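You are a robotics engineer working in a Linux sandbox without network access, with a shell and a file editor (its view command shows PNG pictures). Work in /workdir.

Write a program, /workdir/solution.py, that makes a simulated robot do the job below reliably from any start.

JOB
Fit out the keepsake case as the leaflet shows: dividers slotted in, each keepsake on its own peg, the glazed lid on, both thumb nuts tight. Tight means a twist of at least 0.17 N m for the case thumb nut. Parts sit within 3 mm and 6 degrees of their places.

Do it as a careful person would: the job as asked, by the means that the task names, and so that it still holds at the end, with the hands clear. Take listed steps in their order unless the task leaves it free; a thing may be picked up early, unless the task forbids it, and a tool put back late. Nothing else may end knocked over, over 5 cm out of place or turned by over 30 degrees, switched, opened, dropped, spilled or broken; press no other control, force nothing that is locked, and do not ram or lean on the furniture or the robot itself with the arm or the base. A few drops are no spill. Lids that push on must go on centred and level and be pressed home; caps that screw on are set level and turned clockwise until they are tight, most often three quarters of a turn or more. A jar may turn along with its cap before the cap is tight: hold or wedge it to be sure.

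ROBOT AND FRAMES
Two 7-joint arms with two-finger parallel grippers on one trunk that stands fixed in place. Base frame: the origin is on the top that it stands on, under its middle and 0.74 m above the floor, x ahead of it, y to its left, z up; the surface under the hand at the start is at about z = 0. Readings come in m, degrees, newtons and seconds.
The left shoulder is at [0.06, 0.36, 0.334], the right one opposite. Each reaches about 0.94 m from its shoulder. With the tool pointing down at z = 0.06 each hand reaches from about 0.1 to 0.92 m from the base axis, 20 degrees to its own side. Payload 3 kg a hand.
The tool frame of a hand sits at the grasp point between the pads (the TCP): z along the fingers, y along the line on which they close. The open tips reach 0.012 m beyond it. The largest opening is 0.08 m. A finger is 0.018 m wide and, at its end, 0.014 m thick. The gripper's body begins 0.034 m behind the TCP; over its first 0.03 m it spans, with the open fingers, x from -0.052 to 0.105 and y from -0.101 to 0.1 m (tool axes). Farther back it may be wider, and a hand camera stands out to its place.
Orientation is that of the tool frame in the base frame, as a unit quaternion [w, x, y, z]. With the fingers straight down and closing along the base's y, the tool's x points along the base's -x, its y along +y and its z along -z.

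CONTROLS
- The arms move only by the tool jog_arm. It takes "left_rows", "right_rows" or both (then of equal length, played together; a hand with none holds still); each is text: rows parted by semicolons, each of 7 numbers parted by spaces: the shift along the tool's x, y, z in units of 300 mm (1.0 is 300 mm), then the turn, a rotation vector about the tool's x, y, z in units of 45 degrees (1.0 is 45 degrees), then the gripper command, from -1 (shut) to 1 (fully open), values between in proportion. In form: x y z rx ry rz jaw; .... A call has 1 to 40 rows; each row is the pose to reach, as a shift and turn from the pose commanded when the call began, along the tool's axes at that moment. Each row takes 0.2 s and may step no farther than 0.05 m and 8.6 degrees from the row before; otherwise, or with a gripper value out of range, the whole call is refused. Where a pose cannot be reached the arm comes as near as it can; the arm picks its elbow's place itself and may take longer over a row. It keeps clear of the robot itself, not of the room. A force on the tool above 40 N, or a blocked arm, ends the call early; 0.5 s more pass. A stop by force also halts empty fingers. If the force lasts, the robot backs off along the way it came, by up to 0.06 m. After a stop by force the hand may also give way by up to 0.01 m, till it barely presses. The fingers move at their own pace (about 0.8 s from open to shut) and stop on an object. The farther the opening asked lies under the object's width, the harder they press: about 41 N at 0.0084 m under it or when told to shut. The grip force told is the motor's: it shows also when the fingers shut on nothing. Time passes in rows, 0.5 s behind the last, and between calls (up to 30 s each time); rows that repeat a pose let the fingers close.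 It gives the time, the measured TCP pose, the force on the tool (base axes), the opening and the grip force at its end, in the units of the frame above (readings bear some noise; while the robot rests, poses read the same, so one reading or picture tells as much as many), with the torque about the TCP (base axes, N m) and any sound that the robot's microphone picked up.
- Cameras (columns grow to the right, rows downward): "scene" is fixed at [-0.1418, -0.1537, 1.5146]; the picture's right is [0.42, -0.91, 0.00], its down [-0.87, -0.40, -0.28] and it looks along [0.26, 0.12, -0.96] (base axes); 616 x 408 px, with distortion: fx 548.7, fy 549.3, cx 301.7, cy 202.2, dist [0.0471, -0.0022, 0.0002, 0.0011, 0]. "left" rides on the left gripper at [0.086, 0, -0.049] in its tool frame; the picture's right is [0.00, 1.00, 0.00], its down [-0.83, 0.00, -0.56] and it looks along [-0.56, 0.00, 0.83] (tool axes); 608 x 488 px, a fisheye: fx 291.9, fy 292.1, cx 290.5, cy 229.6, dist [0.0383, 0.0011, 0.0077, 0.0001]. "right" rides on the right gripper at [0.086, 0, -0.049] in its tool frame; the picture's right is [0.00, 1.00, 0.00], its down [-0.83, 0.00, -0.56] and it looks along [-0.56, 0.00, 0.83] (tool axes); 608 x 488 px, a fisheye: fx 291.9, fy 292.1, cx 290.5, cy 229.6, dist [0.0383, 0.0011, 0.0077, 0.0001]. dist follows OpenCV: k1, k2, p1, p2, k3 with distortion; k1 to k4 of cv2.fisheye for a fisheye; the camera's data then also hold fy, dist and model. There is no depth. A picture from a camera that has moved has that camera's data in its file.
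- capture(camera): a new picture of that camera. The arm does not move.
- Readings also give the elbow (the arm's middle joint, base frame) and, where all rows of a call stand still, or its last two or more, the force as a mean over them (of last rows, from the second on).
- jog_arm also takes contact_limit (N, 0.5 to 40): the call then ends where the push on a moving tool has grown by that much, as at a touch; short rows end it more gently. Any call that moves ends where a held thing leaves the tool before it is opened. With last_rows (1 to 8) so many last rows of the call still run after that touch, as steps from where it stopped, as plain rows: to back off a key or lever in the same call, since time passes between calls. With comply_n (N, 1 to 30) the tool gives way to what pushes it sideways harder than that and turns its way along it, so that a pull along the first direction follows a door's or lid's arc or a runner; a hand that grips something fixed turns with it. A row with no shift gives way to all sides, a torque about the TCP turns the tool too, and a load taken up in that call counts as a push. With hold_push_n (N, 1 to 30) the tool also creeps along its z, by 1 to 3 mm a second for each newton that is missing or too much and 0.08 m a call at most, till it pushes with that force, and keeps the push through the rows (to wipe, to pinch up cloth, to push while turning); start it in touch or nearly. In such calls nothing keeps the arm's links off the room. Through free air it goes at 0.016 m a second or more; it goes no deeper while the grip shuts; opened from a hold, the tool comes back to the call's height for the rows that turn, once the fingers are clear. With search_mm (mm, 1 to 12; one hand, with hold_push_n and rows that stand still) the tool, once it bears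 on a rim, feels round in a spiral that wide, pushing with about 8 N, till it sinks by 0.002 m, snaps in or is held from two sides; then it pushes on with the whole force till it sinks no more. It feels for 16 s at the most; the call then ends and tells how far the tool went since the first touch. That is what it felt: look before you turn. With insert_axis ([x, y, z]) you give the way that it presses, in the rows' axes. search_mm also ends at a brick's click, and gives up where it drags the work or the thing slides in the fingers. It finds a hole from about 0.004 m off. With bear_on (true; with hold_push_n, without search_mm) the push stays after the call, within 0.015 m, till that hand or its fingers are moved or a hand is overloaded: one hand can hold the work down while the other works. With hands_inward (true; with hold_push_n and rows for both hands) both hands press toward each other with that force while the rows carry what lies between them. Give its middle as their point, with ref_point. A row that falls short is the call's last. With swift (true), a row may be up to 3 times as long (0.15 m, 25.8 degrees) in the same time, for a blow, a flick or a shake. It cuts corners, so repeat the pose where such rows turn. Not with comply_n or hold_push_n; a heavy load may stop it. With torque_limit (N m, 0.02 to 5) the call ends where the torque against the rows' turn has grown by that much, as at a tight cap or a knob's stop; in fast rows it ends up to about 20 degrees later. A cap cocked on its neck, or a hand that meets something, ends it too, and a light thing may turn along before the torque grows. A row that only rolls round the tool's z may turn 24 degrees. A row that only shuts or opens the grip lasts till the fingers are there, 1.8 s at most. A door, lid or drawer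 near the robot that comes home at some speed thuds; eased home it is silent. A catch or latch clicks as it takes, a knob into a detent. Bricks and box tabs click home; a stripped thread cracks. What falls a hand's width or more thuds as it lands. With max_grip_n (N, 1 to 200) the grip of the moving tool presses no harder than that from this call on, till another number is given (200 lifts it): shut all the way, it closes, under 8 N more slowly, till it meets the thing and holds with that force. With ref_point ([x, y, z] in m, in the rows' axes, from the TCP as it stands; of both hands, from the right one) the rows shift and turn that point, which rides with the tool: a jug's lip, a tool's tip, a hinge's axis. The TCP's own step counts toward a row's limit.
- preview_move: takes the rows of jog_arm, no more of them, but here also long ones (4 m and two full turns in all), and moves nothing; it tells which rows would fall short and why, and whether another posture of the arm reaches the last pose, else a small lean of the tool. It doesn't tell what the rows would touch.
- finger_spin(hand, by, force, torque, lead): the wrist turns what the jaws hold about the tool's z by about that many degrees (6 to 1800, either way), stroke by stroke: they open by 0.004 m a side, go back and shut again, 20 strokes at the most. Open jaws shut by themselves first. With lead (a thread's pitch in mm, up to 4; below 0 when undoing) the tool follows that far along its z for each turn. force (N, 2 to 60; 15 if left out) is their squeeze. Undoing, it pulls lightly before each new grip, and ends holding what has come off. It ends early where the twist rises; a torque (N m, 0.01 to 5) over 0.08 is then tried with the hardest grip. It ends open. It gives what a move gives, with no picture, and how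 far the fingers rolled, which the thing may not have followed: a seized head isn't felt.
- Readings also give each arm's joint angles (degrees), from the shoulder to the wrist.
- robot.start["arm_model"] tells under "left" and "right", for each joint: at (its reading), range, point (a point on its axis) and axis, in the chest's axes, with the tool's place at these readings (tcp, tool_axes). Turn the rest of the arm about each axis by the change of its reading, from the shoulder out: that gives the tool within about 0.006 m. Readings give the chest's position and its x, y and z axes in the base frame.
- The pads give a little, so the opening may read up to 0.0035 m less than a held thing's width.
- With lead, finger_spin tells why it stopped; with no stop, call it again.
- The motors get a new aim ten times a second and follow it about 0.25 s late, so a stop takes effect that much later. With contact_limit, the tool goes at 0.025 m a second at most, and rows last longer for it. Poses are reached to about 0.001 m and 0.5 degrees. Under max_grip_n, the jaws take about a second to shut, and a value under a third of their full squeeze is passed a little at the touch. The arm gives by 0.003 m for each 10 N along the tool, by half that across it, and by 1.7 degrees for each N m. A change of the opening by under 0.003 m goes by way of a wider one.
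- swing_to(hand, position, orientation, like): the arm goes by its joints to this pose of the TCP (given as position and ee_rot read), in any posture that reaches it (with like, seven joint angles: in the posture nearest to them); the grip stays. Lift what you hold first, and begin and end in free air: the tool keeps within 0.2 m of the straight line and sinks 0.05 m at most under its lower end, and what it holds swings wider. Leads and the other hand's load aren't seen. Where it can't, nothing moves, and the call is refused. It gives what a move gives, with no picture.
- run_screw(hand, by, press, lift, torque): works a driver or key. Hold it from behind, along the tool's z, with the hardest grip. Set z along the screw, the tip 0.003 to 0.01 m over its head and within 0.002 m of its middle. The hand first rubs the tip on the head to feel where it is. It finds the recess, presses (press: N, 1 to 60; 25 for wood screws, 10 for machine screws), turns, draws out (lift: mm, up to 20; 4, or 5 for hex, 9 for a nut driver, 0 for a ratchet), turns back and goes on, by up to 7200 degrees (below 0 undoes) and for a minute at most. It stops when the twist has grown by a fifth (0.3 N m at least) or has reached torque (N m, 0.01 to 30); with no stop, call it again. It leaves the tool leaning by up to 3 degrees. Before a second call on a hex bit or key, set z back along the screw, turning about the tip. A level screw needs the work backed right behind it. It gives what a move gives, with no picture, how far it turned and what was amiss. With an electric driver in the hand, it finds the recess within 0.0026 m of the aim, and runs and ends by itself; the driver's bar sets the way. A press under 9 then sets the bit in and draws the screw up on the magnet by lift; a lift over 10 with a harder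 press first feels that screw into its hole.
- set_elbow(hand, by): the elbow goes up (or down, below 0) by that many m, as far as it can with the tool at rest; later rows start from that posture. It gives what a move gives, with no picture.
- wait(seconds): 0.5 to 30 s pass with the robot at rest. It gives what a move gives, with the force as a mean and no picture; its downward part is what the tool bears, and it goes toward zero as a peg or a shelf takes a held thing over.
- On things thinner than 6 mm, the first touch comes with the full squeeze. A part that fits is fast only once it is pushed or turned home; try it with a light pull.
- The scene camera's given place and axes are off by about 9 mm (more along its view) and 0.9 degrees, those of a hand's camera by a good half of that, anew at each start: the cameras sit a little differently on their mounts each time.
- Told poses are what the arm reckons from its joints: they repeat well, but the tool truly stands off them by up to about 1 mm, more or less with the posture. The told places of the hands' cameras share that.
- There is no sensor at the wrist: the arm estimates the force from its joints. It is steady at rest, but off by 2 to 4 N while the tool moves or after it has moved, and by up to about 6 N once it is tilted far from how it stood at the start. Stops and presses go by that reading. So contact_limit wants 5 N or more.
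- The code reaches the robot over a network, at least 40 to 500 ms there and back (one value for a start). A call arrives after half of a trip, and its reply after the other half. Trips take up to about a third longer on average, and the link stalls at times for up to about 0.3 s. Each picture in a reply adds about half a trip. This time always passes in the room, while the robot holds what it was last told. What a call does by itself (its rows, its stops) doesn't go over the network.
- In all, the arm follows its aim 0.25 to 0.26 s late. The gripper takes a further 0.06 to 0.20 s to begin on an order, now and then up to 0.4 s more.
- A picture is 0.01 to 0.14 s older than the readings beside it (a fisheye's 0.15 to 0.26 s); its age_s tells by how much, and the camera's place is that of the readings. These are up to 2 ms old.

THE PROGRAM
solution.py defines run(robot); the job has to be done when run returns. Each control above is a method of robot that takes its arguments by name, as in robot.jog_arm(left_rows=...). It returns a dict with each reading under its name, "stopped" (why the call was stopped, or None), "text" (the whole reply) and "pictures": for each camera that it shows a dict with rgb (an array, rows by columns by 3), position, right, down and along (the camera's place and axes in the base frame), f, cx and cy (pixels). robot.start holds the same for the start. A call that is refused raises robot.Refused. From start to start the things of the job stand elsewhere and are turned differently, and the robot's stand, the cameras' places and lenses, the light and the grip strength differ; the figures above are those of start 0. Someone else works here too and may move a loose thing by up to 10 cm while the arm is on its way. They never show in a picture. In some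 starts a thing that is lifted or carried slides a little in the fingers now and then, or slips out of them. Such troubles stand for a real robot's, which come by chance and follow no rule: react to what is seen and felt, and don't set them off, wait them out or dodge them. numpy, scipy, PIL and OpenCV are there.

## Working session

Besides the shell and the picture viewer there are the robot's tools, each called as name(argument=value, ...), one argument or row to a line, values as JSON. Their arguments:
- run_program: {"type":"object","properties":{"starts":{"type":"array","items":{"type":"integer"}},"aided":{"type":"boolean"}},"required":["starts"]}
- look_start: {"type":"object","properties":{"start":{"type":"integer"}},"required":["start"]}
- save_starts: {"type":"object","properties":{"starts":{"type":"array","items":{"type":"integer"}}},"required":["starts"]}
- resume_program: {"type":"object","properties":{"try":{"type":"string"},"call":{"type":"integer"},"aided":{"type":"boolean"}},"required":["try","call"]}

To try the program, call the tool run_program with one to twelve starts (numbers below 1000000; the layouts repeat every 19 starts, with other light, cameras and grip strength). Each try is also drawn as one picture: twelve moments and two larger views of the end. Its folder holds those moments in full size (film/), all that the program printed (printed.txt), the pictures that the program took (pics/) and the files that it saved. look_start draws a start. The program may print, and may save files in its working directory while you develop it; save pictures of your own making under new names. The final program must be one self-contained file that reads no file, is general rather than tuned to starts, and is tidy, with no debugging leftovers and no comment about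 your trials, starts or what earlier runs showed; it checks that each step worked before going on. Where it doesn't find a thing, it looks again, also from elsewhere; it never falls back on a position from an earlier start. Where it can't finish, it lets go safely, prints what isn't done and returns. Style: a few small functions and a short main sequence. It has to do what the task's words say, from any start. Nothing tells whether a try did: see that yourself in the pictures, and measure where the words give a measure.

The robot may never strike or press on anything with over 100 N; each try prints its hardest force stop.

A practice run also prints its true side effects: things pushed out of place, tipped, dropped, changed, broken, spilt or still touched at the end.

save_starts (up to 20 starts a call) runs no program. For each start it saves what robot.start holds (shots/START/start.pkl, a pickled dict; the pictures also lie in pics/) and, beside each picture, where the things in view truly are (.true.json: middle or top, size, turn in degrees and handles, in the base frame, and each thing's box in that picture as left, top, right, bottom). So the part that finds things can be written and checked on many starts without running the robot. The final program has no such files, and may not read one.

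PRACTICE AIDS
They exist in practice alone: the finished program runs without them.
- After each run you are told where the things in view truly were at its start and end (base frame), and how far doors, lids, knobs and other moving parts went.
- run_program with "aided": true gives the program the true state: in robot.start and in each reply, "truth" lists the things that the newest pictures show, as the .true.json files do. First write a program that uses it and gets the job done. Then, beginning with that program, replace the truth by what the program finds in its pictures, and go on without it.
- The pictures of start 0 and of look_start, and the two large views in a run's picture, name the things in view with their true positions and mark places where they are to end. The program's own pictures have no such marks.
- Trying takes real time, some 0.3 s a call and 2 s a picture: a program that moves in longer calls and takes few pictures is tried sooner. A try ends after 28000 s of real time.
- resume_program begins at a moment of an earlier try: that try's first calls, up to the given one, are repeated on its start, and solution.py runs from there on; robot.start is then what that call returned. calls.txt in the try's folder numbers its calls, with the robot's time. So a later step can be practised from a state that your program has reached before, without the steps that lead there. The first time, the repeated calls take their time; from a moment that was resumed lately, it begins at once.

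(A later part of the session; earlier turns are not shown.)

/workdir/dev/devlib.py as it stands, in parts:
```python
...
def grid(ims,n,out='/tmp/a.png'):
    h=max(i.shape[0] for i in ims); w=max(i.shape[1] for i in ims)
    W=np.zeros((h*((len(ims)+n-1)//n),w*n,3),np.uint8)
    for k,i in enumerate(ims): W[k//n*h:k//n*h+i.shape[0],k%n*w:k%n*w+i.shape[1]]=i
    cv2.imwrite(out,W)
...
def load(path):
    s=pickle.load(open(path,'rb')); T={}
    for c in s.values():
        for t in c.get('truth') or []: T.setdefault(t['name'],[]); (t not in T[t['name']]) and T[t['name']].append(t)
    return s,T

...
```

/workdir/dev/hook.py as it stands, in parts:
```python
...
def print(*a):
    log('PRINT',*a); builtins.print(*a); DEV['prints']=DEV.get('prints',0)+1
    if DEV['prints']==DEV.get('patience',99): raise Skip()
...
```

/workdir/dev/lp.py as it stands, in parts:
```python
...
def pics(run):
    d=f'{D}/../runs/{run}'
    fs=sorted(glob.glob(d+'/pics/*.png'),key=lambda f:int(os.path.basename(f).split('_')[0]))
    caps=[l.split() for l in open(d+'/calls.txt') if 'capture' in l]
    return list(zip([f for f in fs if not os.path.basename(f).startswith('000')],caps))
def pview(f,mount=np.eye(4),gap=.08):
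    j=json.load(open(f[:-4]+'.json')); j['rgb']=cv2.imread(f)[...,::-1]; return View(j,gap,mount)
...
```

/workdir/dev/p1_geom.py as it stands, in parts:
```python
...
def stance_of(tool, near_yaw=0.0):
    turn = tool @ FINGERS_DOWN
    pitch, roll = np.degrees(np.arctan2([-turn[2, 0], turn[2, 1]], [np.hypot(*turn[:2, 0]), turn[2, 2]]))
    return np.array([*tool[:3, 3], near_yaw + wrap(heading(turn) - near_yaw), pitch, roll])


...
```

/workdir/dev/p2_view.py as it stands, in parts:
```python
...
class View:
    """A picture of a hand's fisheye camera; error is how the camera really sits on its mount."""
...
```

```bash
cd /workdir; ls runs | tail -20; diff <(cat dev/bak/038/p[0-9]_*.py) solution.py && echo same; cat dev/p7_steps.py
```

```text
037_start108
037_start110
037_start112
037_start113
037_start95
037_start96
037_start97
037_start99
038_start3001
038_start3003
038_start3005
038_start3007
038_start3008
038_start3009
038_start3011
038_start3013
038_start3015
038_start3017
038_start3018
038_start3019
same


# ---------------------------------------------------------------- taking a part

APPROACH = 0.11
DETOUR = 8  # the cost of having to set a part down and take it anew
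PITCHES = np.arange(-48, 64, 3)
PITCHED = np.array([tool_frame([0, 0, 0, 0, pitch]) for pitch in PITCHES])
HAND_DEPTHS = np.min(PITCHED[:, 2, :3] @ hand_points(OPEN).T, axis=1)
PAD_SPOTS = np.array([(0, 3), (3, 5), (4, 8), (2, 9.5)]) * MM  # how far down and ahead of the TCP the pads meet a thing


def set_down_pose(kind, in_hand):
    """The cost and the tool frame for setting a held thing down at the origin: standing if can be, else lying."""
    poses = PITCHED @ in_hand
    tilts = np.degrees(np.arccos(np.clip(poses[:, 2, 2], -1, 1)))
    depths = np.min(poses[:, 2, :3] @ kind.skin.T, axis=1) + poses[:, 2, 3]
    drops = np.maximum(0, depths - HAND_DEPTHS + 1.5 * MM)
    costs = np.where(tilts < kind.steady, 4 * tilts / kind.steady, 10 + abs(tilts - 90) / 10)
    costs += abs(PITCHES) / 50 + (drops / MM) ** 2 / 2
    best = np.argmin(costs)
    return costs[best], frame(*-(poses[best] @ kind.middle)[:2, 3], drops[best] - depths[best]) @ PITCHED[best]


def upright_grips(kind):
    """Costs and tool frames, in the part's frame, from which it can go straight into the case."""
    return [(rank * (kind.role == "divider"), frame(yaw=turn) @ handle)
            for turn in kind.turns for rank, handle in enumerate(kind.handles)]


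def slanted_grips(part):
    """The same for a keepsake or nut that lies on its side or stands in a tight place, and has to be set down first."""
    waist, into_part = apply(part.pose, part.kind.waist * UP), inverse(part.pose)
    ways = [(0, yaw, 0) for yaw in range(0, 360, 15)]
    if 45 < lean(part.pose) < 135:
        ways = [((askew / 15) ** 2, heading(part.pose, 2) + end + askew, roll)
                for end in (0, 180) for askew in range(-40, 41, 10) for roll in (0, -10, 10)]
    for (cost, yaw, roll), pitch, (low, ahead) in itertools.product(ways, range(-39, 60, 3), PAD_SPOTS):
        grip = into_part @ tool_frame([*waist, yaw, pitch, roll]) @ frame(np.sign(pitch) * low, 0, -ahead)
        yield cost + set_down_pose(part.kind, inverse(grip))[0] + (ahead / (8 * MM)) ** 4, grip


def sweeping_grips(part):
    """The same with the open hand off to one side, so that a fingertip sweeps the part out of its nook as they shut."""
    for (cost, grip), side in itertools.product(slanted_grips(part), (-1, 1)):
        yield cost, grip @ frame(y=side * (OPEN - part.kind.gap) / 2)


def grip_options(bench, part, grips, gap):
    """Those of the grips that leave the hand room, the easiest first."""
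    ranked = []
    for cost, grip in grips:
        stances = [arm.stance(part.pose @ grip) for arm in bench.arms]
        pitch, roll = stances[0][4:]
        cost += abs(pitch) / 50 + abs(roll) / 6
        if -40 < pitch < 60 and abs(roll) < 16:
            ranked.append((cost + min(map(Arm.strain, bench.arms, stances)), cost, grip))
    for _, cost, grip in sorted((each for each in ranked if each[0] < 40), key=lambda each: each[0]):
        tools = [part.pose @ grip @ frame(z=-back) for back in (APPROACH, 0.06, 0.04, 0.02, 0)]
        if bench.cramp(tools[-1:], gap, part) < np.inf:
            yield cost + bench.cramp(tools, gap, part) + 2 * bench.hidden(part, tools[-1]), tools[::4], grip


def any_grip(bench, part, grips, gap):
    """Bring either hand to the start of the best of the grips, and return that."""
    return bench.choose(itertools.islice(grip_options(bench, part, grips, gap), 250), either_arm, gap).plan


def approach(bench, part):
    """Bring a hand to a short way from the part. Returns its grip, and whether that lets it put the part in."""
    seat, gap = (bench.case.pose @ part.seat)[:3, 3], part.kind.gap

    def toll(arm, grip):
        """The arm has to reach the seat, and a rolled hand has to lean away from the case's corner there."""
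        wrong_roll = arm.sign * stance_of(grip)[5] < -1
        return DETOUR if wrong_roll else min(DETOUR, arm.strain(np.r_[seat, arm.easy_yaw(seat), 0, 0]))

    try:
        move = bench.choose(grip_options(bench, part, upright_grips(part.kind), gap), toll, gap)
        return move.plan, toll(move.arm, move.plan) < DETOUR
    except Trouble:
        if not part.kind.round:
            raise
    with suppress(NoRoom):
        return any_grip(bench, part, slanted_grips(part), gap + 0.006), False
    return any_grip(bench, part, sweeping_grips(part), OPEN), False


def close_in(bench, part, grip):
    """Bring the fingers round the part in steps, keeping it in sight."""
    arm, before, views = bench.arm, part.pose, []
    for back, options in ((0.04, {}), (0, {"contact_limit": 10}), (0, {"contact_limit": 10})):
        views.append(arm.look())
        pose = sharpen(part.kind, before, views, bench.in_front(part)).pose
        edges = fit(part.shape, pose, views[-1:], 0.5, 0.2, (1,), bench.in_front(part))
        paint = likeness(part.kind, pose[None], [Sight(views[-1], bench.obstacles(part), bench.mat)])[1]
        if edges.support < 0.3 or paint < -0.45:
            raise Trouble("it is not where it was")
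        part.pose = pose
        arm.move(arm.stance(pose @ grip @ frame(z=-back)), step=0.02, **options)


def draw_aside(bench):
    """Slide the load to where it can rise freely: an arm's base bulges out over what lies at its foot."""
    arm = bench.arm
    points = apply(arm.tool @ bench.in_hand, bench.load.kind.skin[::3]) + 4 * MM * UP
    shifts = np.vstack([length * SPOKES[::3] for length in np.arange(0, 0.075, 0.01)])
    shift = max(shifts, key=lambda shift: min(bench.room(points + shift), 0.02) - 0.1 * np.linalg.norm(shift))
    bench.taken_at = frame(*shift) @ arm.tool
    arm.move(arm.aim + [*shift[:2], 4 * MM, 0, 0, 0], step=0.005)


def take(bench, part):
    """Grip and lift a part. Tells whether it can go into the case in this grip."""
    grip, direct = approach(bench, part)
    arm, way_in = bench.arm, bench.arm.aim
    close_in(bench, part, grip)
    in_hand = inverse(arm.tool) @ part.pose
    arm.grip(0, part.kind.force)
    arm.grip(0, part.kind.force)
    if arm.opening < 1.5 * MM:
        arm.grip(part.kind.gap)
        raise Trouble("the fingers shut on nothing")
    bench.load, bench.width = part, arm.opening
    pinched = frame(z=part.kind.waist) if part.kind.round else grip
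    bench.in_hand = frame(y=-(in_hand @ pinched)[1, 3]) @ in_hand
    part.pose = None
    if part.kind.role == "lid":
        draw_aside(bench)
    arm.move(raised(arm.aim, 0.02), step=0.005)
    if part.kind.round:
        arm.move(way_in)
    return direct


# ---------------------------------------------------------------- putting it down or in

PLAY = {"divider": ((1, 0.4, 0.2), (0.2, 0.1, 0.4)), "lid": ((1.5, 0.7, 1.5), (3, 2, 0.7))}
NUDGES = np.array([(0, 0), (0, 0), (1, 0), (-1, 0), (0, 1), (0, -1)]) * 1.7 * MM


def look_at_load(bench):
    """Find how the load sits in the fingers now."""
    view, kind = bench.arm.look(), bench.load.kind
    play = PLAY.get(kind.role, ((2, 0.5, 3), (0.3, 0.3, 0.01)))
    found = fit(Assembly((kind.shape, bench.in_hand)), view.tool, [view], *play, (16, 6, 2, 1))
    if found.support < 0.45:
        raise Trouble("it does not show in the fingers as it should")
    change = inverse(view.tool) @ found.pose
    if kind.round:
        # One picture tells little along the line of sight, so only a clear slide counts.
        sight = (bench.in_hand @ kind.middle - CAMERA_MOUNT)[:3, 3]
        slide = change[2, 3] - change[0, 3] * sight[2] / sight[0]
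        change = frame(z=slide * (abs(slide) > 2 * MM))
    bench.in_hand = change @ bench.in_hand
    return view


def let_go(bench, kind):
    """Open the fingers a little and draw them back."""
    arm = bench.arm
    arm.grip(arm.opening + (0.012 if kind.role == "lid" else 3.5 * MM))
    bench.load = None
    for back, step in ((0.02, 0.005), (0.045, 0.02)):
        arm.move(arm.stance(tool_frame(arm.aim) @ frame(z=-back)), step=step)


def free_spots(bench, count=16):
    """Places with the most room about them, on the mat if can be."""
    spots = np.array([(x, y, 0.02) for x in np.arange(0.18, 0.52, 0.02) for y in np.arange(-0.3, 0.56, 0.02)])
    spots = spots[np.ptp(bench.ground(spots[:, None] + 0.035 * SPOKES), axis=1) == 0]
    merit = np.minimum(bench.clearance(spots), 0.09) - 0.1 * np.abs(spots[:, 1]) + 2 * bench.ground(spots)
    return [frame(x, y, bench.ground(np.array([x, y, 0]))) for x, y, _ in spots[np.argsort(-merit)[:count * 4:4]]]


def rest_options(bench, kind):
    """Ways to set the load down where it can be seen and taken again; the lid goes back where it was."""
    if kind.role == "lid":
        yield 0, [frame(z=0.04) @ bench.taken_at, bench.taken_at], None
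        return
    tool = set_down_pose(kind, bench.in_hand)[1]
    for spot, yaw in itertools.product(free_spots(bench), range(0, 360, 30)):
        down = spot @ frame(yaw=yaw) @ tool
        tools, rest = [frame(z=0.04) @ down, down, down @ frame(z=-0.065)], down @ bench.in_hand
        skin = apply(rest, kind.skin)
        if bench.clearance(skin).min() > 0.01 and (kind.round or np.all(bench.ground(skin))):
            cost = bench.cramp(tools, kind.gap) + 10 * abs(spot[1, 3])
            if lean(rest) > 45:
                next_tool = tool_frame([*(rest @ kind.middle)[:2, 3], spot[2, 3] + 0.02, heading(rest, 2) + 180, -30, 0])
                cost += min(20, bench.cramp([next_tool], kind.gap) + min(arm.strain(arm.stance(next_tool)) for arm in bench.arms))
            yield cost, tools, None


def set_down(bench):
    """Put the load on a free spot, upright if the grip allows, to take it anew."""
    part, arm = bench.load, bench.arm
    stance = bench.choose(rest_options(bench, part.kind)).stances[1]
    arm.lower(raised(stance, -2 * MM), 1.2 * MM, 6 if part.kind.round else 15)
    pose, part.doubtful = tool_frame(stance) @ bench.in_hand, part.kind.round
    part.pose = pose if part.kind.round else level(pose, MAT_Z)
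    let_go(bench, part.kind)


def seat_options(bench, part):
    """Ways to hold the part in its seat, by the room that they leave for the hand."""
    kind, hand = part.kind, hand_points(bench.arm.opening + MM)
    unturned = frame(yaw=heading(FINGERS_DOWN @ bench.in_hand)) if kind.round else np.eye(4)
    for yaw, roll in itertools.product(kind.turns, kind.leans):
        seat = part.seat @ frame(yaw=yaw) @ frame(z=0.006, roll=roll) @ frame(z=-0.006) @ unturned
        tool = bench.case.pose @ seat @ inverse(bench.in_hand)
        room = bench.room(np.vstack([apply(frame(z=over) @ tool, hand) for over in (1.5 * MM, 0.012)]))
        if room > -0.5 * MM:
            yield 2.5 * max(0, 3 - room / MM) + abs(roll) / 10, [frame(z=kind.hover) @ tool, tool], seat


def follow_case(bench, views, hiding=()):
    """Find the case again, for it slides at a light push; tells whether it is about where it was."""
    hiding = [*hiding, *((part.shape, part.pose) for part in bench.parts if part.seated and part.kind.round)]
    case = fit(bench.outfit(), bench.case.pose, views, (3, 3, 0.3), (0.07, 0.07, 0.8), (14, 4, 1), hiding)
    if case.support > 0.5:
        bench.place_case(case.pose)
    return case.support > 0.5


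def take_aim(bench, part):
    """Hover over the seat and look at both the part and the case; returns the stance that seats it."""
    arm = bench.arm
    seat = bench.choose(seat_options(bench, part)).plan
    view = look_at_load(bench)
    if not follow_case(bench, [view], [(part.shape, view.tool @ bench.in_hand)]):
        bench.unsure = True
        raise Trouble("the case is not where it was")
    nudge = NUDGES[part.misses % len(NUDGES)]
    return arm.stance(bench.case.pose @ seat @ inverse(bench.in_hand) @ frame(*nudge) @ inverse(view.tool) @ arm.tool)


def wiggle(entry):
    """Rows that circle outward and inward again while they sink a little way past entry."""
    share = np.linspace(0, 1, 40)
    radius, angle = 3 * MM * (1 - np.abs(2 * share - 1)), 10 * np.pi * share
    return entry + np.c_[radius * np.cos(angle), radius * np.sin(angle), -(1.5 + 4.5 * share) * MM, np.zeros((40, 3))]


def goes_in(arm, kind, goal):
    """Lower the load from just over its seat, and tell whether it got there."""
    near = arm.jog(rows_between([arm.aim, raised(goal, kind.entry + 4 * MM)], 0.01, 8), contact_limit=10)
    if kind.round:
        return near and arm.lower(goal, MM, 7) < kind.home
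    return near and arm.jog(wiggle(raised(goal, kind.entry)), contact_limit=25) and arm.lower(goal, 1.4 * MM, 15) < kind.home


def insert(bench, part):
    """Lower the part into its seat; where it catches, lift it and take aim again."""
    # A long part that has caught is turned in the fingers, and soon has to be set straight.
    for _ in range({"divider": 1, "lid": 2}.get(part.kind.role, 4)):
        goal = take_aim(bench, part)
        if goes_in(bench.arm, part.kind, goal):
            return
        part.misses += 1
        bench.arm.move(raised(goal, part.kind.hover), step=0.005)
    bench.unsure = part.misses % 4 == 0
    raise Trouble("it does not go in")


def check_seat(bench, part):
    """Look whether the part sits in its seat; in doubt, look from other sides too."""
    bench.arm.grip(0.05)
    views = [bench.arm.look()]
    part.seated, part.pose = True, bench.case.pose @ part.seat
    for _ in range(3):
        follow_case(bench, views)
        found = fit(part.shape, part.pose, views, 1, (1.5, 1.5, 0.01) if part.kind.round else 0.3, (4, 1), bench.obstacles(part))
        if found.support > 0.4 and np.all(apart(part.pose, found.pose) < (3 * MM, 6)):
            return
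        views += look_from(bench, viewpoints(bench, part, views))
    part.seated, part.pose = False, None
    raise Trouble("it does not sit in its place")


# ---------------------------------------------------------------- the thumb nuts

TIGHT, FIRM = 0.19, 0.32  # twists in N m


def spin(bench, part, nut, by, force, torque):
    """Turn the nut clockwise and centre the fingers on it anew; returns its pose and whether the twist was reached."""
    arm, seat = bench.arm, bench.case.pose @ part.seat
    reply = arm.read(bench.robot.finger_spin(hand=arm.side, by=by, force=force, torque=torque, lead=1.0))
    arm.aim, arm.gap = arm.at, arm.opening
    guess = frame(*arm.at[:2], max(seat[2, 3], nut[2, 3] - reply["fingers rolled"] / 360 * MM))
    nut, support, _ = fit(part.shape, guess, [arm.look()], (1.5, 1.5, 1), (0.1, 0.1, 0.01))
    if support < 0.5:
        raise Trouble("it did not take the thread")
    part.seated = True
    bench.place_case(frame(*(nut - seat)[:2, 3]) @ bench.case.pose)
    arm.move(np.r_[nut[:2, 3], nut[2, 3] + part.kind.hold, arm.aim[3], 0, 0])
    return nut, bool(reply["stopped"])


def tighten(bench, part):
    """Spin the nut down its stud until it is on the lid and tight, then give it a last firm turn."""
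    nut, bench.load, part.slack = bench.arm.tool @ bench.in_hand, None, True
    for by, force in ((360, 20), (1080, 20), (1080, 20), (480, 42), (480, 42)):
        nut, stopped = spin(bench, part, nut, by, force, TIGHT)
        if stopped and nut[2, 3] < part.pose[2, 3] + 2 * MM:
            part.slack = False
            break
    spin(bench, part, nut, 360, 42, FIRM)


# ---------------------------------------------------------------- the job

def leaflet_parts():
    """The parts in the leaflet's order, with their seats; the case's x runs to the right, its y to the back."""
    keepsakes = ["urchin shell", "pine cone", "thread reel", "table bell",
                 "bottle cork", "chess pawn", "toy lighthouse", "painted egg"]
    return [Thing("long divider", frame(z=FLOOR)),
            *[Thing("short divider", frame(x, 0, FLOOR, 90)) for x in (-CELL, CELL, 0)],
            *[Thing(name, frame((n % 4 - 1.5) * CELL, (0.5 - n // 4) * CELL, FLOOR)) for n, name in enumerate(keepsakes)],
            Thing("lid", frame(z=RIM)),
            *[Thing("thumb nut", frame(x, 0, RIM + LID_HEIGHT)) for x in (STUD_X, -STUD_X)]]


def free_hand(bench):
    """After trouble: set down what the hand still holds, and back away."""
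    arm = bench.arm
    arm.read(bench.robot.wait(seconds=0.5))
    try:
        if bench.load and arm.opening > max(0.6 * bench.width, 0.8 * MM):
            arm.jog(rows_between([arm.aim, raised(arm.aim, 0.05)], 0.01, 8))
            return set_down(bench)
        bench.load = None
        arm.move(arm.stance(tool_frame(arm.aim) @ frame(z=-0.04)), step=0.01)
    except (Trouble, bench.robot.Refused) as trouble:
        print("The hand does not come free:", trouble)
        bench.failed += bench.chosen
        bench.unsure = True


def install(bench, part):
    """Get one part into its place, looking for it again and trying anew after any trouble."""
    for attempt in range(12):
        try:
            if bench.load:
                set_down(bench)
            if attempt in (5, 9):
                forget(bench)
            if not locate(bench, part):
                break
            if not take(bench, part):
                continue
            insert(bench, part)
            if part.kind.role == "nut":
                tighten(bench, part)
            let_go(bench, part.kind)
            return check_seat(bench, part)
        except (Trouble, bench.robot.Refused) as trouble:
            print(f"{part.name}: {trouble}")
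            part.doubtful = True
            bench.failed += bench.chosen
            free_hand(bench)
            if part.seated:
                return
    raise Trouble(f"the {part.name} could not be put in its place")


def retire(bench):
    """Put down what the hand may still hold, and take it out of the way."""
    if bench.load:
        free_hand(bench)
    try:
        bench.park()
    except (Trouble, bench.robot.Refused) as trouble:
        print("The hand is not parked:", trouble)


def run(robot):
    bench = Bench(robot, leaflet_parts())
    try:
        for bench.arm in bench.arms:
            bench.arm.move(raised(bench.arm.aim, max(0, 0.37 - bench.arm.aim[2])))
            bench.park()
        survey(bench)
        note_holders(bench)
        for part in bench.parts:
            install(bench, part)
    except (Trouble, robot.Refused) as trouble:
        print("Stopped:", trouble)
    retire(bench)
    undone = [part.name + " (not felt to be tight)" * part.seated for part in bench.parts if part.slack or not part.seated]
    print("Not done: " + ", ".join(undone) if undone else "The case is fitted out.")
```

```bash
cd /workdir/runs/038_start3013; cat printed.txt | tail -40; sed -n 380,420p calls.txt | cut -c1-260; ls pics | grep png | tail -30
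```

```text
chess pawn: it does not sit in its place
Stopped: the chess pawn could not be put in its place
Not done: chess pawn, toy lighthouse, painted egg, lid, thumb nut, thumb nut
380 735.0 s jog_arm
381 737.6 s jog_arm
382 739.1 s jog_arm
383 740.7 s jog_arm
384 742.2 s jog_arm
385 742.7 s preview_move
386 746.9 s jog_arm
387 747.2 s preview_move
388 748.6 s wait
389 748.9 s capture
390 751.6 s jog_arm
391 755.3 s jog_arm
392 756.8 s jog_arm
393 758.4 s jog_arm
394 760.0 s jog_arm
395 761.8 s jog_arm
396 763.2 s wait
397 763.5 s capture
398 764.5 s preview_move
399 769.2 s jog_arm
400 770.5 s wait
401 770.9 s capture
402 772.0 s preview_move
403 772.4 s preview_move
404 772.7 s preview_move
405 773.1 s preview_move
406 773.5 s preview_move
407 773.8 s preview_move
408 774.2 s preview_move
409 774.6 s preview_move
410 775.0 s preview_move
411 775.4 s preview_move
412 775.7 s preview_move
413 780.9 s jog_arm
414 782.2 s wait
415 782.6 s capture
416 783.9 s preview_move
417 787.4 s jog_arm
418 788.7 s wait
419 789.1 s capture
420 790.6 s wait
538_left.png
542_left.png
546_left.png
550_left.png
554_left.png
558_left.png
565_right.png
569_right.png
573_right.png
577_right.png
582_right.png
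586_right.png
590_right.png
597_left.png
601_left.png
605_left.png
609_left.png
614_left.png
618_left.png
624_left.png
628_left.png
632_left.png
636_left.png
642_right.png
647_right.png
651_right.png
655_right.png
659_right.png
663_right.png
667_right.png
```

```bash
cd /workdir/runs/038_start3013; ls pics | grep png | sed -n '/^4[0-9][0-9]/p' | tr '\n' ' '; cd /workdir/dev; cat lp.py | head -40; grep -n "def grid" -A14 devlib.py
```

```text
401_right.png 408_right.png 416_left.png 420_left.png 423_left.png 433_left.png 441_left.png 446_left.png 460_left.png 464_left.png 470_left.png 474_left.png 479_left.png 483_left.png 489_right.png 493_right.png 497_right.png """lp.py RUN N : last N pictures of a tidy run with tool stances"""
from devlib import *
def pics(run):
    d=f'{D}/../runs/{run}'
    fs=sorted(glob.glob(d+'/pics/*.png'),key=lambda f:int(os.path.basename(f).split('_')[0]))
    caps=[l.split() for l in open(d+'/calls.txt') if 'capture' in l]
    return list(zip([f for f in fs if not os.path.basename(f).startswith('000')],caps))
def pview(f,mount=np.eye(4),gap=.08):
    j=json.load(open(f[:-4]+'.json')); j['rgb']=cv2.imread(f)[...,::-1]; return View(j,gap,mount)
if __name__=='__main__':
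    for f,c in pics(sys.argv[1])[-int(sys.argv[2]):]:
        v=pview(f); print(os.path.basename(f)[:-4],'#'+c[0],c[1],np.round(stance_of(v.tool)*[1e3,1e3,1e3,1,1,1]).astype(int).tolist(),end='; ')
5:def grid(ims,n,out='/tmp/a.png'):
6-    h=max(i.shape[0] for i in ims); w=max(i.shape[1] for i in ims)
7-    W=np.zeros((h*((len(ims)+n-1)//n),w*n,3),np.uint8)
8-    for k,i in enumerate(ims): W[k//n*h:k//n*h+i.shape[0],k%n*w:k%n*w+i.shape[1]]=i
9-    cv2.imwrite(out,W)
10-def overlay(view,items,size=None,out=300,label='',gain=1.0):
11-    """items: (shape,pose); crop round the first unless size is None"""
12-    pts=[view.project(apply(p,edge_scan(s,p,view)[0])) for s,p in items]
13-    if size is None: o=np.zeros(2); sc=out/608; w,h=608,488
14-    else:
15-        s,p=items[0]; c=apply(p,[0,0,getattr(s,'height',0.02)/2]); w=h=size/np.linalg.norm(c-view.camera[:3,3])*300; o=view.project(c)-w/2; sc=out/w
16-    im=cv2.warpAffine(view.image[...,::-1],np.array([[sc,0,-o[0]*sc],[0,sc,-o[1]*sc]]),(int(w*sc),int(h*sc)),flags=cv2.INTER_CUBIC)
17-    im=(255*(np.clip(im,0,255)/255)**(1/gain)).astype(np.uint8)
18-    for q,col in zip(pts,itertools.cycle([(0,255,0),(0,0,255),(255,255,0)])):
19-        for p in q: cv2.circle(im,tuple(np.round((p-o)*sc*16).astype(int)),12,col,-1,cv2.LINE_AA,4)
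```

```bash
cd /workdir/dev; cat p3_find.py | sed -n 1,140p
```

```text
# ---------------------------------------------------------------- finding things by their paint

PAINTS = {
    "mat": [(105, 116, 119)],
    "pale wood": [(180, 157, 125), (128, 113, 92)],
    "cork": [(170, 134, 91), (115, 85, 52)],
    "brass": [(140, 112, 48), (190, 187, 125)],
    "brown": [(66, 48, 37)],
    "black": [(36, 37, 39), (70, 73, 80)],
    "white": [(172, 171, 167)],
    "red": [(130, 43, 42), (168, 100, 96), (172, 140, 135)],
    "blue": [(80, 123, 163)],
    "violet": [(139, 112, 158)],
}
LOOKALIKES = {"cork": "pale wood", "black": "brown"}
BARE = len(PAINTS)
GRID = 0.004
TABLE = np.stack(np.meshgrid(np.arange(-0.04, 0.76, GRID), np.arange(-0.5, 0.74, GRID), indexing="ij"), axis=-1)
Find = namedtuple("Find", "gain share pose")


def tone(rgb):
    """Brightness, redness and blueness, in units of how much they vary on one paint."""
    return np.log(np.float32(rgb) + 10) @ np.float32([[1.1, 20, 0], [1.1, -20, -20], [1.1, 0, 20]])


def balanced(image):
    """The picture's tones, freed of the light and colour cast that show on the mat and the table."""
    tones = tone(cv2.GaussianBlur(image, (0, 0), 0.8))
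    off = tones[::8, ::8, None] - tone([PAINTS["mat"][0], PAINTS["pale wood"][0]])
    cast = 0 * off[:, :, 0]
    for leeway in (2.0, 1.3, 1.0):
        weights = np.exp(-0.6 * np.sum(((off - cast[:, :, None]) / [leeway, 1, 1]) ** 2, axis=-1, keepdims=True))
        sums = [gaussian_filter(each.sum(2), (5, 5, 0)) + 0.2 * each.mean((0, 1, 2)) for each in (weights * off, weights)]
        cast = sums[0] / (sums[1] + 1e-9)
    return tones - cv2.resize(np.float32(cast), tones.shape[1::-1])


class Sight:
    """How much each pixel of a view speaks for each paint rather than for bare ground (-1 to 1), and for BARE ground."""

    def __init__(self, view, known, mat=None):
        self.view, tones = view, balanced(view.image)
        odds = np.stack([sum((1 + np.sum((tones - shade) ** 2, axis=-1) / 8) ** -6 for shade in tone(shades))
                         for shades in PAINTS.values()], axis=-1)
        odds /= odds.sum(-1, keepdims=True)
        bare = odds[..., :2].sum(-1, keepdims=True)
        self.votes = np.float16(np.dstack([odds - bare, bare]))
        self.votes[..., :2] += odds[..., :2]
        for paint, passes_for in LOOKALIKES.items():
            self.votes[..., list(PAINTS).index(paint)] += 0.7 * odds[..., list(PAINTS).index(passes_for)]
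        self.open = np.ones(tones.shape[:2], np.uint8)
        if mat is not None:
            outline = apply(mat, SPOKES / np.abs(SPOKES).max(1, keepdims=True) * (MAT.halves[0] - 5 * MM) + MAT_Z * UP)
            on_mat = cv2.fillPoly(0 * self.open, [np.int32(view.project(outline))], 1)
            self.votes[..., 1] *= on_mat
        for shape, pose in known:
            self.cover(shape, pose)

    def cover(self, shape, pose):
        """Silence the pixels that a known thing takes up."""
        pixels = self.view.project(apply(pose, shape.skin()))
        pixels = pixels[np.linalg.norm(pixels - self.view.centre, axis=1) < 1.4 * self.view.focal[0]]
        if len(pixels):
            cv2.fillConvexPoly(self.open, cv2.convexHull(np.int32(pixels.round())), 0)

    def vote(self, points, paints):
        """The votes for paints at points, and whether there are any."""
        pixels = np.int32(self.view.project(points) + 0.5)
        index = np.ravel_multi_index((pixels[..., 1], pixels[..., 0]), self.open.shape, mode="clip")
        counted = self.open.take(index)
        return np.float32(self.votes.take(index * (BARE + 1) + paints)) * counted, counted


class Kind:
    """A shape with its telling coats, each (paint, from and to which height), and the way to handle it; sizes in mm.

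    It is gripped at the height hold (lying: at waist) by one of its handles (x, y, yaw, pitch, roll). It meets its
    seat at the height entry, may go in with one of the leans, and is in when it has come down to home.
    """

    def __init__(self, name, shape, *coats, role="keepsake", hold=0, waist=0, handles=((0, 0),), gap=None, force=20,
                 entry=7.5, home=4.5, leans=(0,)):
        self.name, self.shape, self.coats, self.role, self.force, self.leans = name, shape, coats, role, force, leans
        self.round = isinstance(shape, Turned)
        self.turns = range(0, 360, 15 if self.round else 180)
        self.middle, self.skin = frame(z=shape.height / 2), shape.skin()
        self.hold, self.waist, self.entry, self.home = hold * MM, waist * MM, entry * MM, home * MM
        self.hover = self.entry + (0.042 if role == "keepsake" else 0.009)
        self.handles = [frame(x * MM, y * MM, self.hold, *angles) @ FINGERS_DOWN for x, y, *angles in handles]
        self.gap = gap * MM if gap else 2 * shape.radius + 0.01
        self.steady = min(25, 0.6 * np.degrees(np.arctan2(shape.radii[0], 0.43 * shape.height))) if self.round else 16

    @cached_property
    def surface(self):
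        """Points spread evenly over the surface, their normals and their paints."""
        step = MM if self.round else 2 * MM
        axes = [np.arange(low - 1.7 * step, high + 2 * step, step) for low, high in zip(self.skin.min(0), self.skin.max(0))]
        points = np.stack(np.meshgrid(*axes, indexing="ij"), axis=-1)
        distance = self.shape.distance(points)
        slope = np.stack(np.gradient(distance, step), axis=-1)
        depth = distance / (np.linalg.norm(slope, axis=-1) + 1e-9)
        near = np.abs(depth) < step / 2
        normals = unit(slope[near])
        points, paints = points[near] - depth[near][:, None] * normals, np.full(len(normals), -1)
        for paint, *span in self.coats:
            low, high = span or (-np.inf, np.inf)
            paints[(low < points[:, 2] / MM) & (points[:, 2] / MM < high)] = list(PAINTS).index(paint)
        picked = np.random.default_rng(0).permutation(np.flatnonzero(paints >= 0))[:300]
        return points[picked], normals[picked], paints[picked]


def likeness(kind, poses, sights):
    """For poses near each other: the net share of a thing's surface that shows its paint, and its share of what is seen."""
    points, normals, paints = kind.surface
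    turns = poses[:, :3, :3].transpose(0, 2, 1)
    points, normals = points @ turns + poses[:, None, :3, 3], normals @ turns
    gain, area, looks = np.zeros(len(poses)), 0, 1
    for sight in sights:
        seen = sight.view.sees(points[0])
        if seen.any():
            facing = np.maximum(0, normals[:, seen] @ unit(sight.view.camera[:3, 3] - poses[:, :3, 3])[..., None])[..., 0]
            votes, counted = sight.vote(points[:, seen], paints[seen])
            gain += np.sum(facing * votes, axis=1)
            area += np.sum(facing * counted, axis=1)
            looks += counted[0].sum() / len(seen)
    return gain / (looks * len(paints)), gain / (area + 0.03 * len(paints))


def settled(kind, poses, ground):
    """Poses let down until they touch the ground."""
    skin = kind.skin if kind.round else kind.surface[0]
    points = skin @ poses[:, :3, :3].transpose(0, 2, 1) + poses[:, None, :3, 3]
    poses[:, 2, 3] -= np.min(points[..., 2] - ground(points), axis=1)
    return poses


def climb(kind, seeds, sights, ground, turns):
```

```bash
cd /workdir/dev; cat p4_arm.py
```

```text
# ---------------------------------------------------------------- arms

OPEN = 0.08
SLACK = np.array([0.5 * MM] * 3 + [0.3] * 3)
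TUCKED = [55, -10, -85, 125, 0, 60, -30]


def rows_between(stances, step, turn):
    """Stances along straight lines through the given ones, no farther apart than step and turn."""
    rows = []
    for start, end in itertools.pairwise(np.array(stances, float)):
        count = np.ceil(max(np.linalg.norm((end - start)[:3]) / step, np.abs(end - start)[3:].sum() / turn) - 1e-6)
        rows.extend(np.linspace(start, end, int(count) + 1)[1:])
    return rows or [stances[-1]]


def raised(stance, by):
    return stance + [0, 0, by, 0, 0, 0]


class Arm:
    """One arm. Its measured stance (at) stays within SLACK of the one last asked for (aim)."""

    def __init__(self, robot, side):
        self.robot, self.side = robot, side
        self.sign = 1 if side == "left" else -1
        self.shoulder = np.array(robot.start["arm_model"][side]["point"][0][:2])
        self.rest = np.array([0.45, 0.62 * self.sign, 0.38, 0, 0, 0])
        self.gap, self.mount = OPEN, None
        self.read(robot.start)
        self.aim = self.at

    def read(self, reply):
        w, *xyz = reply[self.side + "_ee_rot"]
        self.tool = frame(*reply[self.side + "_position"])
        self.tool[:3, :3] = Rotation.from_quat([*xyz, w]).as_matrix()
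        joints = reply[self.side + "_joint angles"]
        self.at = stance_of(self.tool, self.easy_yaw(self.tool[:3, 3]) + self.sign * (joints[6] + 45) / 2)
        self.opening = reply[self.side + "_opening"]
        self.contorted = abs(joints[2]) > 80
        return reply

    def polar(self, point):
        x, y = point[:2] - self.shoulder
        return np.array([np.hypot(x, y), np.degrees(np.arctan2(y, x))])

    def easy_yaw(self, point):
        """The yaw at which the wrist is in the middle of its range."""
        return self.polar(point)[1] - 45 * self.sign

    def stance(self, tool):
        return stance_of(tool, self.easy_yaw(tool[:3, 3]))

    def strain(self, stance):
        """A cost for how near a stance is to the limits of reach and of the wrist, and the wrist to the mast."""
        wrist = apply(tool_frame(stance), [0, 0, -0.21])
        radius, turn = self.polar(wrist)[0], abs(stance[3] - self.easy_yaw(stance))
        if turn > 152 or not 0.24 < radius < 0.82:
            return np.inf
        return (turn / 110) ** 4 + max(0, 50 * (0.335 - radius), 30 * (radius - 0.7), 40 * (0.15 - np.hypot(*wrist[:2])))

    def text(self, rows):
        moves = [inverse(tool_frame(self.aim)) @ tool_frame(row) for row in rows]
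        numbers = [(*move[:3, 3] / 0.3, *Rotation.from_matrix(move[:3, :3]).as_rotvec(degrees=True) / 45,
                    2 * self.gap / OPEN - 1) for move in moves]
        return {self.side + "_rows": "; ".join(" ".join(f"{value:.6f}" for value in row) for row in numbers)}

    def jog(self, rows, **options):
        """Play rows; tells whether they all ran."""
        for first in range(0, len(rows), 40):
            chunk = rows[first:first + 40]
            stopped = self.read(self.robot.jog_arm(**self.text(chunk), **options))["stopped"]
            astray = np.any(np.abs(self.at - chunk[-1]) > 16 * SLACK)
            self.aim = self.at if stopped or astray else chunk[-1]
            if "left the tool" in str(stopped):
                raise Trouble("it slipped out of the fingers")
            if stopped or astray:
                return False
        return True

    def move(self, *stances, step=0.04, turn=8.0, **options):
        """Go in straight lines through free air."""
        through = self.jog(rows_between([self.aim, *stances], step, turn), **options)
        if not through and np.any(np.abs(self.at - stances[-1]) > 6 * SLACK):
            raise Trouble(f"the {self.side} hand did not get through")
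        self.aim = self.at + np.clip(self.aim - self.at, -SLACK, SLACK)

    def tuck(self):
        """Swing to the resting place, if can be in a posture that turns the shoulder out of the other hand's way."""
        with suppress(self.robot.Refused):
            self.read(self.robot.swing_to(hand=self.side, position=self.rest[:3].tolist(), orientation=[0, 0, 1, 0], like=TUCKED))
        self.aim = self.at

    def arc(self, start, end):
        """Stances from start to end that swing round the shoulder."""
        ends = [np.r_[self.polar(stance), stance[2:]] for stance in (start, end)]
        count = int(np.linalg.norm((end - start)[:3]) / 0.038) + 2
        return [np.r_[self.shoulder + apply(frame(yaw=azimuth), [radius, 0, 0])[:2], rest]
                for radius, azimuth, *rest in np.linspace(*ends, count)]

    def reaches(self, stances):
        rows = rows_between([self.aim, *stances], 0.04, 12)
        rows = [rows[index] for index in np.unique(np.linspace(0, len(rows) - 1, 40).round().astype(int))]
        return "every row is in reach" in self.robot.preview_move(**self.text(rows))

    def grip(self, gap, force=200):
        self.gap = float(np.clip(gap, 0, OPEN))
        self.jog([self.aim] * 3, max_grip_n=force)

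    def lower(self, stance, step, limit):
        """Feel down to stance; tells how much higher the hand stays."""
        self.jog(rows_between([self.aim, raised(stance, -2 * MM)], step, 8), contact_limit=limit)
        return self.at[2] - stance[2]

    def look(self):
        self.read(self.robot.wait(seconds=0.5))
        picture = self.robot.capture(camera=self.side)["pictures"][self.side]
        return View(picture, self.opening, np.eye(4) if self.mount is None else self.mount)
```

```bash
cd /workdir/dev; export OMP_NUM_THREADS=1 OPENBLAS_NUM_THREADS=1; python - <<'E'
from lp import *
d='../runs/038_start3013/pics/'
ims=[cv2.imread(d+f+'.png') for f in ['420_left','423_left','433_left','441_left','446_left','460_left']]
grid(ims,3)
for f in ['416_left','420_left','423_left','433_left','441_left','446_left','460_left']:
    v=pview(d+f+'.png'); print(f,np.round(stance_of(v.tool)*[1e3,1e3,1e3,1,1,1],1))
E
ls ../runs/038_start3013; grep -n "KINDS = " -A28 p3_find.py
```

```text
416_left [189.3 -95.8 149.7 -90.1   0.1  -0.1]
420_left [189.7 -98.1  79.6 -90.1   0.1  -0.1]
423_left [189.1 -98.5  39.5 -90.1   0.1  -0.1]
433_left [374.7 246.5  98.5 -74.4   0.2  -0. ]
441_left [374.4 246.2 110.8 -74.4   0.2  -0. ]
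446_left [375.9 245.9 106.7  59.8   0.    0.3]
460_left [374.9 245.2 105.9 -90.2   0.   -0.1]
calls.txt
film
film.png
pics
printed.txt
solution.py
238:KINDS = {kind.name: kind for kind in [
239-    Kind("case", CASE, ("black",), ("white", 7.5, 8.5), role="ground", gap=80),
240-    Kind("mat", MAT, ("mat",), role="ground", gap=80),
241-    Kind("long divider", LONG_DIVIDER, ("pale wood",), handles=[(17, 0), (-17, 0)], **AS_DIVIDER),
242-    Kind("short divider", SHORT_DIVIDER, ("pale wood",), handles=[(22, 0), (-22, 0), (-34, 0), (-30, 0, 0, -15)], **AS_DIVIDER),
243-    Kind("lid", LID, ("cork",), role="lid", hold=17.5, handles=[(0, 66), (0, 66, 180)], gap=36, force=200, entry=24),
244-    Kind("urchin shell", SHAPES["urchin shell"], ("violet",), hold=21, waist=10, home=5,
245-         handles=[(0, -1.5, 0, 0, 7), (0, 1.5, 0, 0, -7)]),
246-    Kind("pine cone", SHAPES["pine cone"], ("brown",), hold=25, waist=19),
247-    Kind("thread reel", SHAPES["thread reel"], ("red", 3.4, 28.6), ("red", 31.8, 33), hold=33, waist=25),
248-    Kind("table bell", SHAPES["table bell"], ("brass",), hold=33, waist=15),
249-    Kind("bottle cork", SHAPES["bottle cork"], ("cork",), hold=33, waist=25),
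250-    Kind("chess pawn", SHAPES["chess pawn"], ("black",), hold=32, waist=30.5),
251-    Kind("toy lighthouse", SHAPES["toy lighthouse"], ("red", 8, 13), ("red", 31.5, 39), hold=31, waist=26),
252-    Kind("painted egg", SHAPES["painted egg"], ("blue",), hold=26, waist=17, leans=(0, -3.5, 3.5)),
253-    Kind("thumb nut", SHAPES["thumb nut"], ("brass",), role="nut", hold=15.5, waist=7.5, force=40, entry=8, home=10),
254-]}
```

View /tmp/a.png

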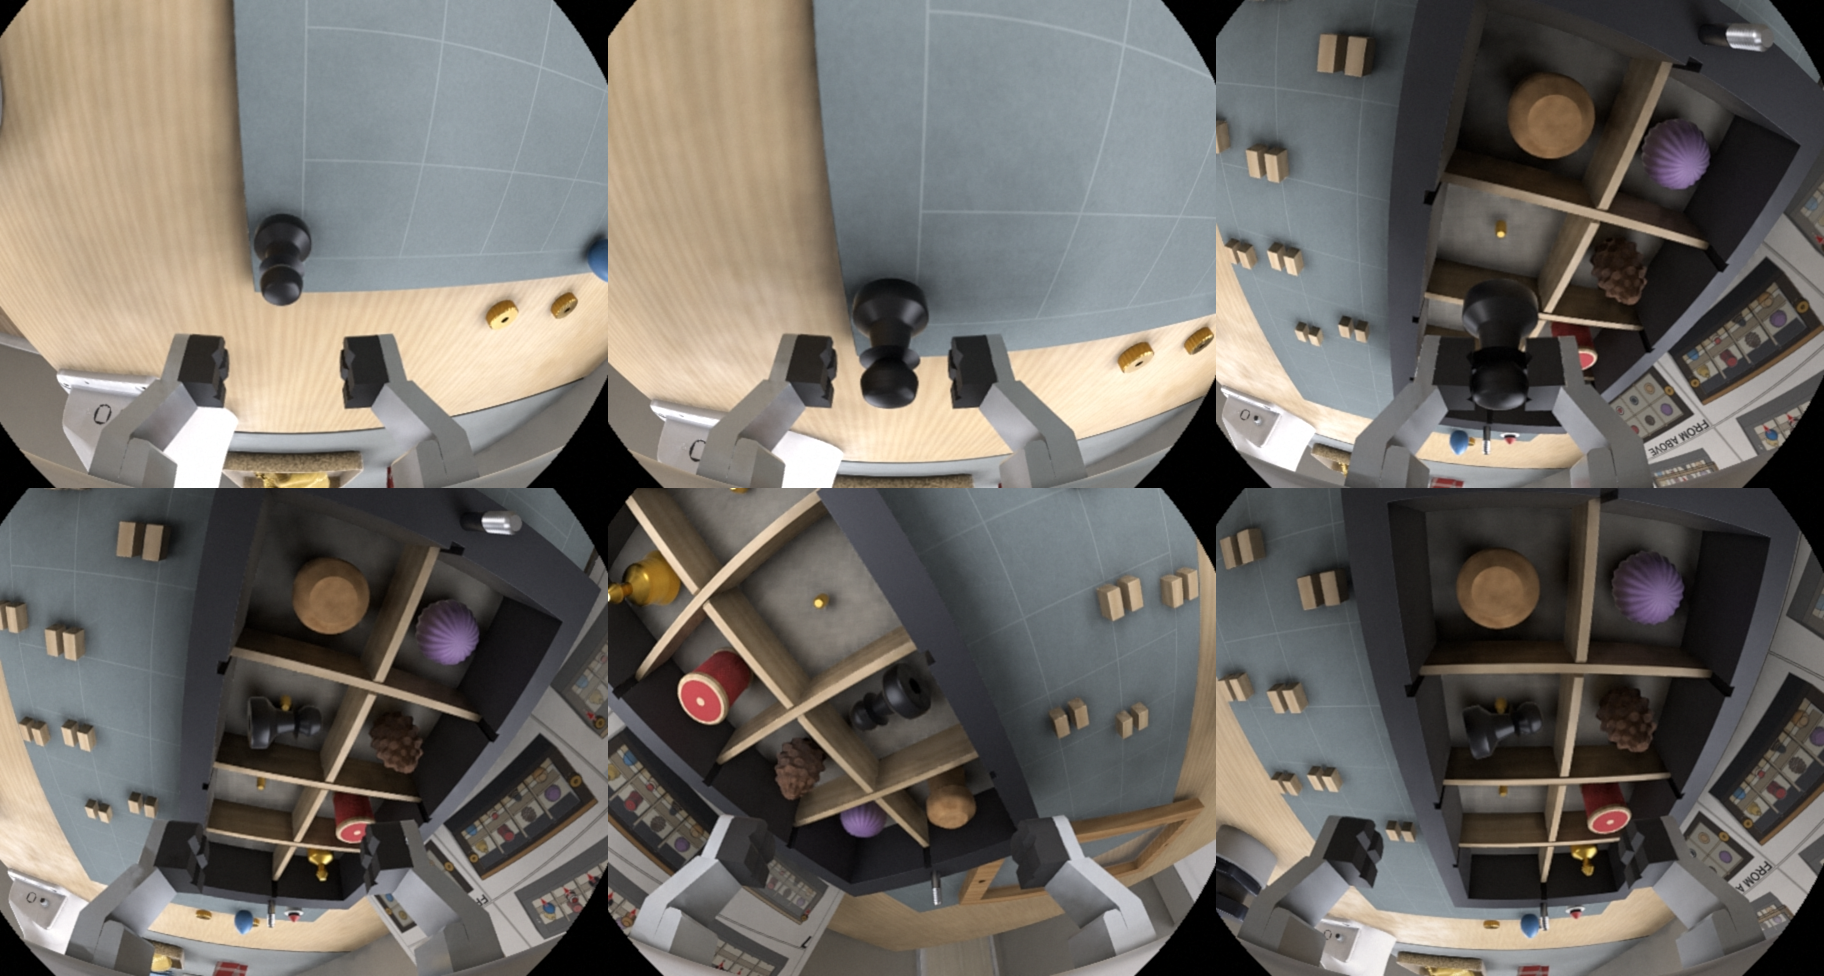

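```bash
cd /workdir/dev; export OMP_NUM_THREADS=1 OPENBLAS_NUM_THREADS=1; cat > ../solution.py <<'E'
def run(robot):
    print(robot.start["text"])
    r = robot.capture(camera="left")
    for t in r.get("truth", []):
        if "pawn" in str(t) or "case" in str(t.get("name")): print(t)
E
python - <<'E'
from lp import *
import glob
# hover z versus z after backing off, for all keepsake insertions of run 038
for d in sorted(glob.glob('../runs/038_*')):
    run=os.path.basename(d); P=pics(run); S=[]
    for f,c in P:
        j=json.load(open(f[:-4]+'.json'))
        if 'scene' in f: continue
        j['rgb']=np.zeros((488,608,3),np.uint8)
        try: v=View(j,.08,np.eye(4))
        except Exception as e: continue
        S.append((int(c[0]),float(c[1]),stance_of(v.tool)*[1e3,1e3,1e3,1,1,1]))
    out=[]
    for a,b in zip(S,S[1:]):
        if b[0]-a[0]==8 and np.hypot(*(a[2][:2]-b[2][:2]))<12 and 8<b[2][2]-a[2][2]<24: out.append(round(b[2][2]-65-(a[2][2]-49.5),1))
    print(run,out)
E
```

```text
038_start3001 [np.float64(3.8), np.float64(-2.7), np.float64(0.6), np.float64(1.7), np.float64(0.0), np.float64(-2.6), np.float64(-0.6), np.float64(-0.3)]
038_start3003 [np.float64(1.3), np.float64(-1.0), np.float64(1.6), np.float64(0.3), np.float64(-1.6), np.float64(-2.7), np.float64(-1.8), np.float64(-2.0)]
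038_start3005 [np.float64(0.9), np.float64(-0.6), np.float64(-0.3), np.float64(-0.1), np.float64(0.0), np.float64(4.1), np.float64(0.0), np.float64(0.1)]
038_start3007 [np.float64(2.3), np.float64(-0.2), np.float64(-2.2), np.float64(1.7), np.float64(-2.2), np.float64(-2.3), np.float64(-1.8), np.float64(0.3)]
038_start3008 [np.float64(2.6), np.float64(-1.9), np.float64(1.5), np.float64(-1.7), np.float64(-0.8), np.float64(-1.9), np.float64(-0.9), np.float64(-1.6)]
038_start3009 [np.float64(1.8), np.float64(-2.3), np.float64(1.1), np.float64(1.0), np.float64(0.9), np.float64(4.7), np.float64(-0.6), np.float64(-0.1)]
038_start3011 [np.float64(6.1), np.float64(-0.0), np.float64(-1.6), np.float64(1.7), np.float64(-2.6), np.float64(-1.9), np.float64(-1.2), np.float64(-0.6)]
038_start3013 [np.float64(1.3), np.float64(1.2), np.float64(0.6), np.float64(-0.1), np.float64(-1.1), np.float64(-3.2)]
038_start3015 [np.float64(2.9), np.float64(-1.4), np.float64(3.2), np.float64(2.0), np.float64(-2.2), np.float64(-0.7), np.float64(-0.6), np.float64(-2.5)]
038_start3017 [np.float64(1.5), np.float64(-3.0), np.float64(-2.5), np.float64(2.5), np.float64(-1.3), np.float64(-1.4), np.float64(-0.7), np.float64(0.0)]
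038_start3018 [np.float64(4.8), np.float64(-2.3), np.float64(1.2), np.float64(0.3), np.float64(2.0), np.float64(0.4), np.float64(0.1), np.float64(-1.6)]
038_start3019 [np.float64(4.8), np.float64(-1.3), np.float64(-1.8), np.float64(0.3), np.float64(-2.9), np.float64(-1.4), np.float64(-0.5), np.float64(0.1)]
```

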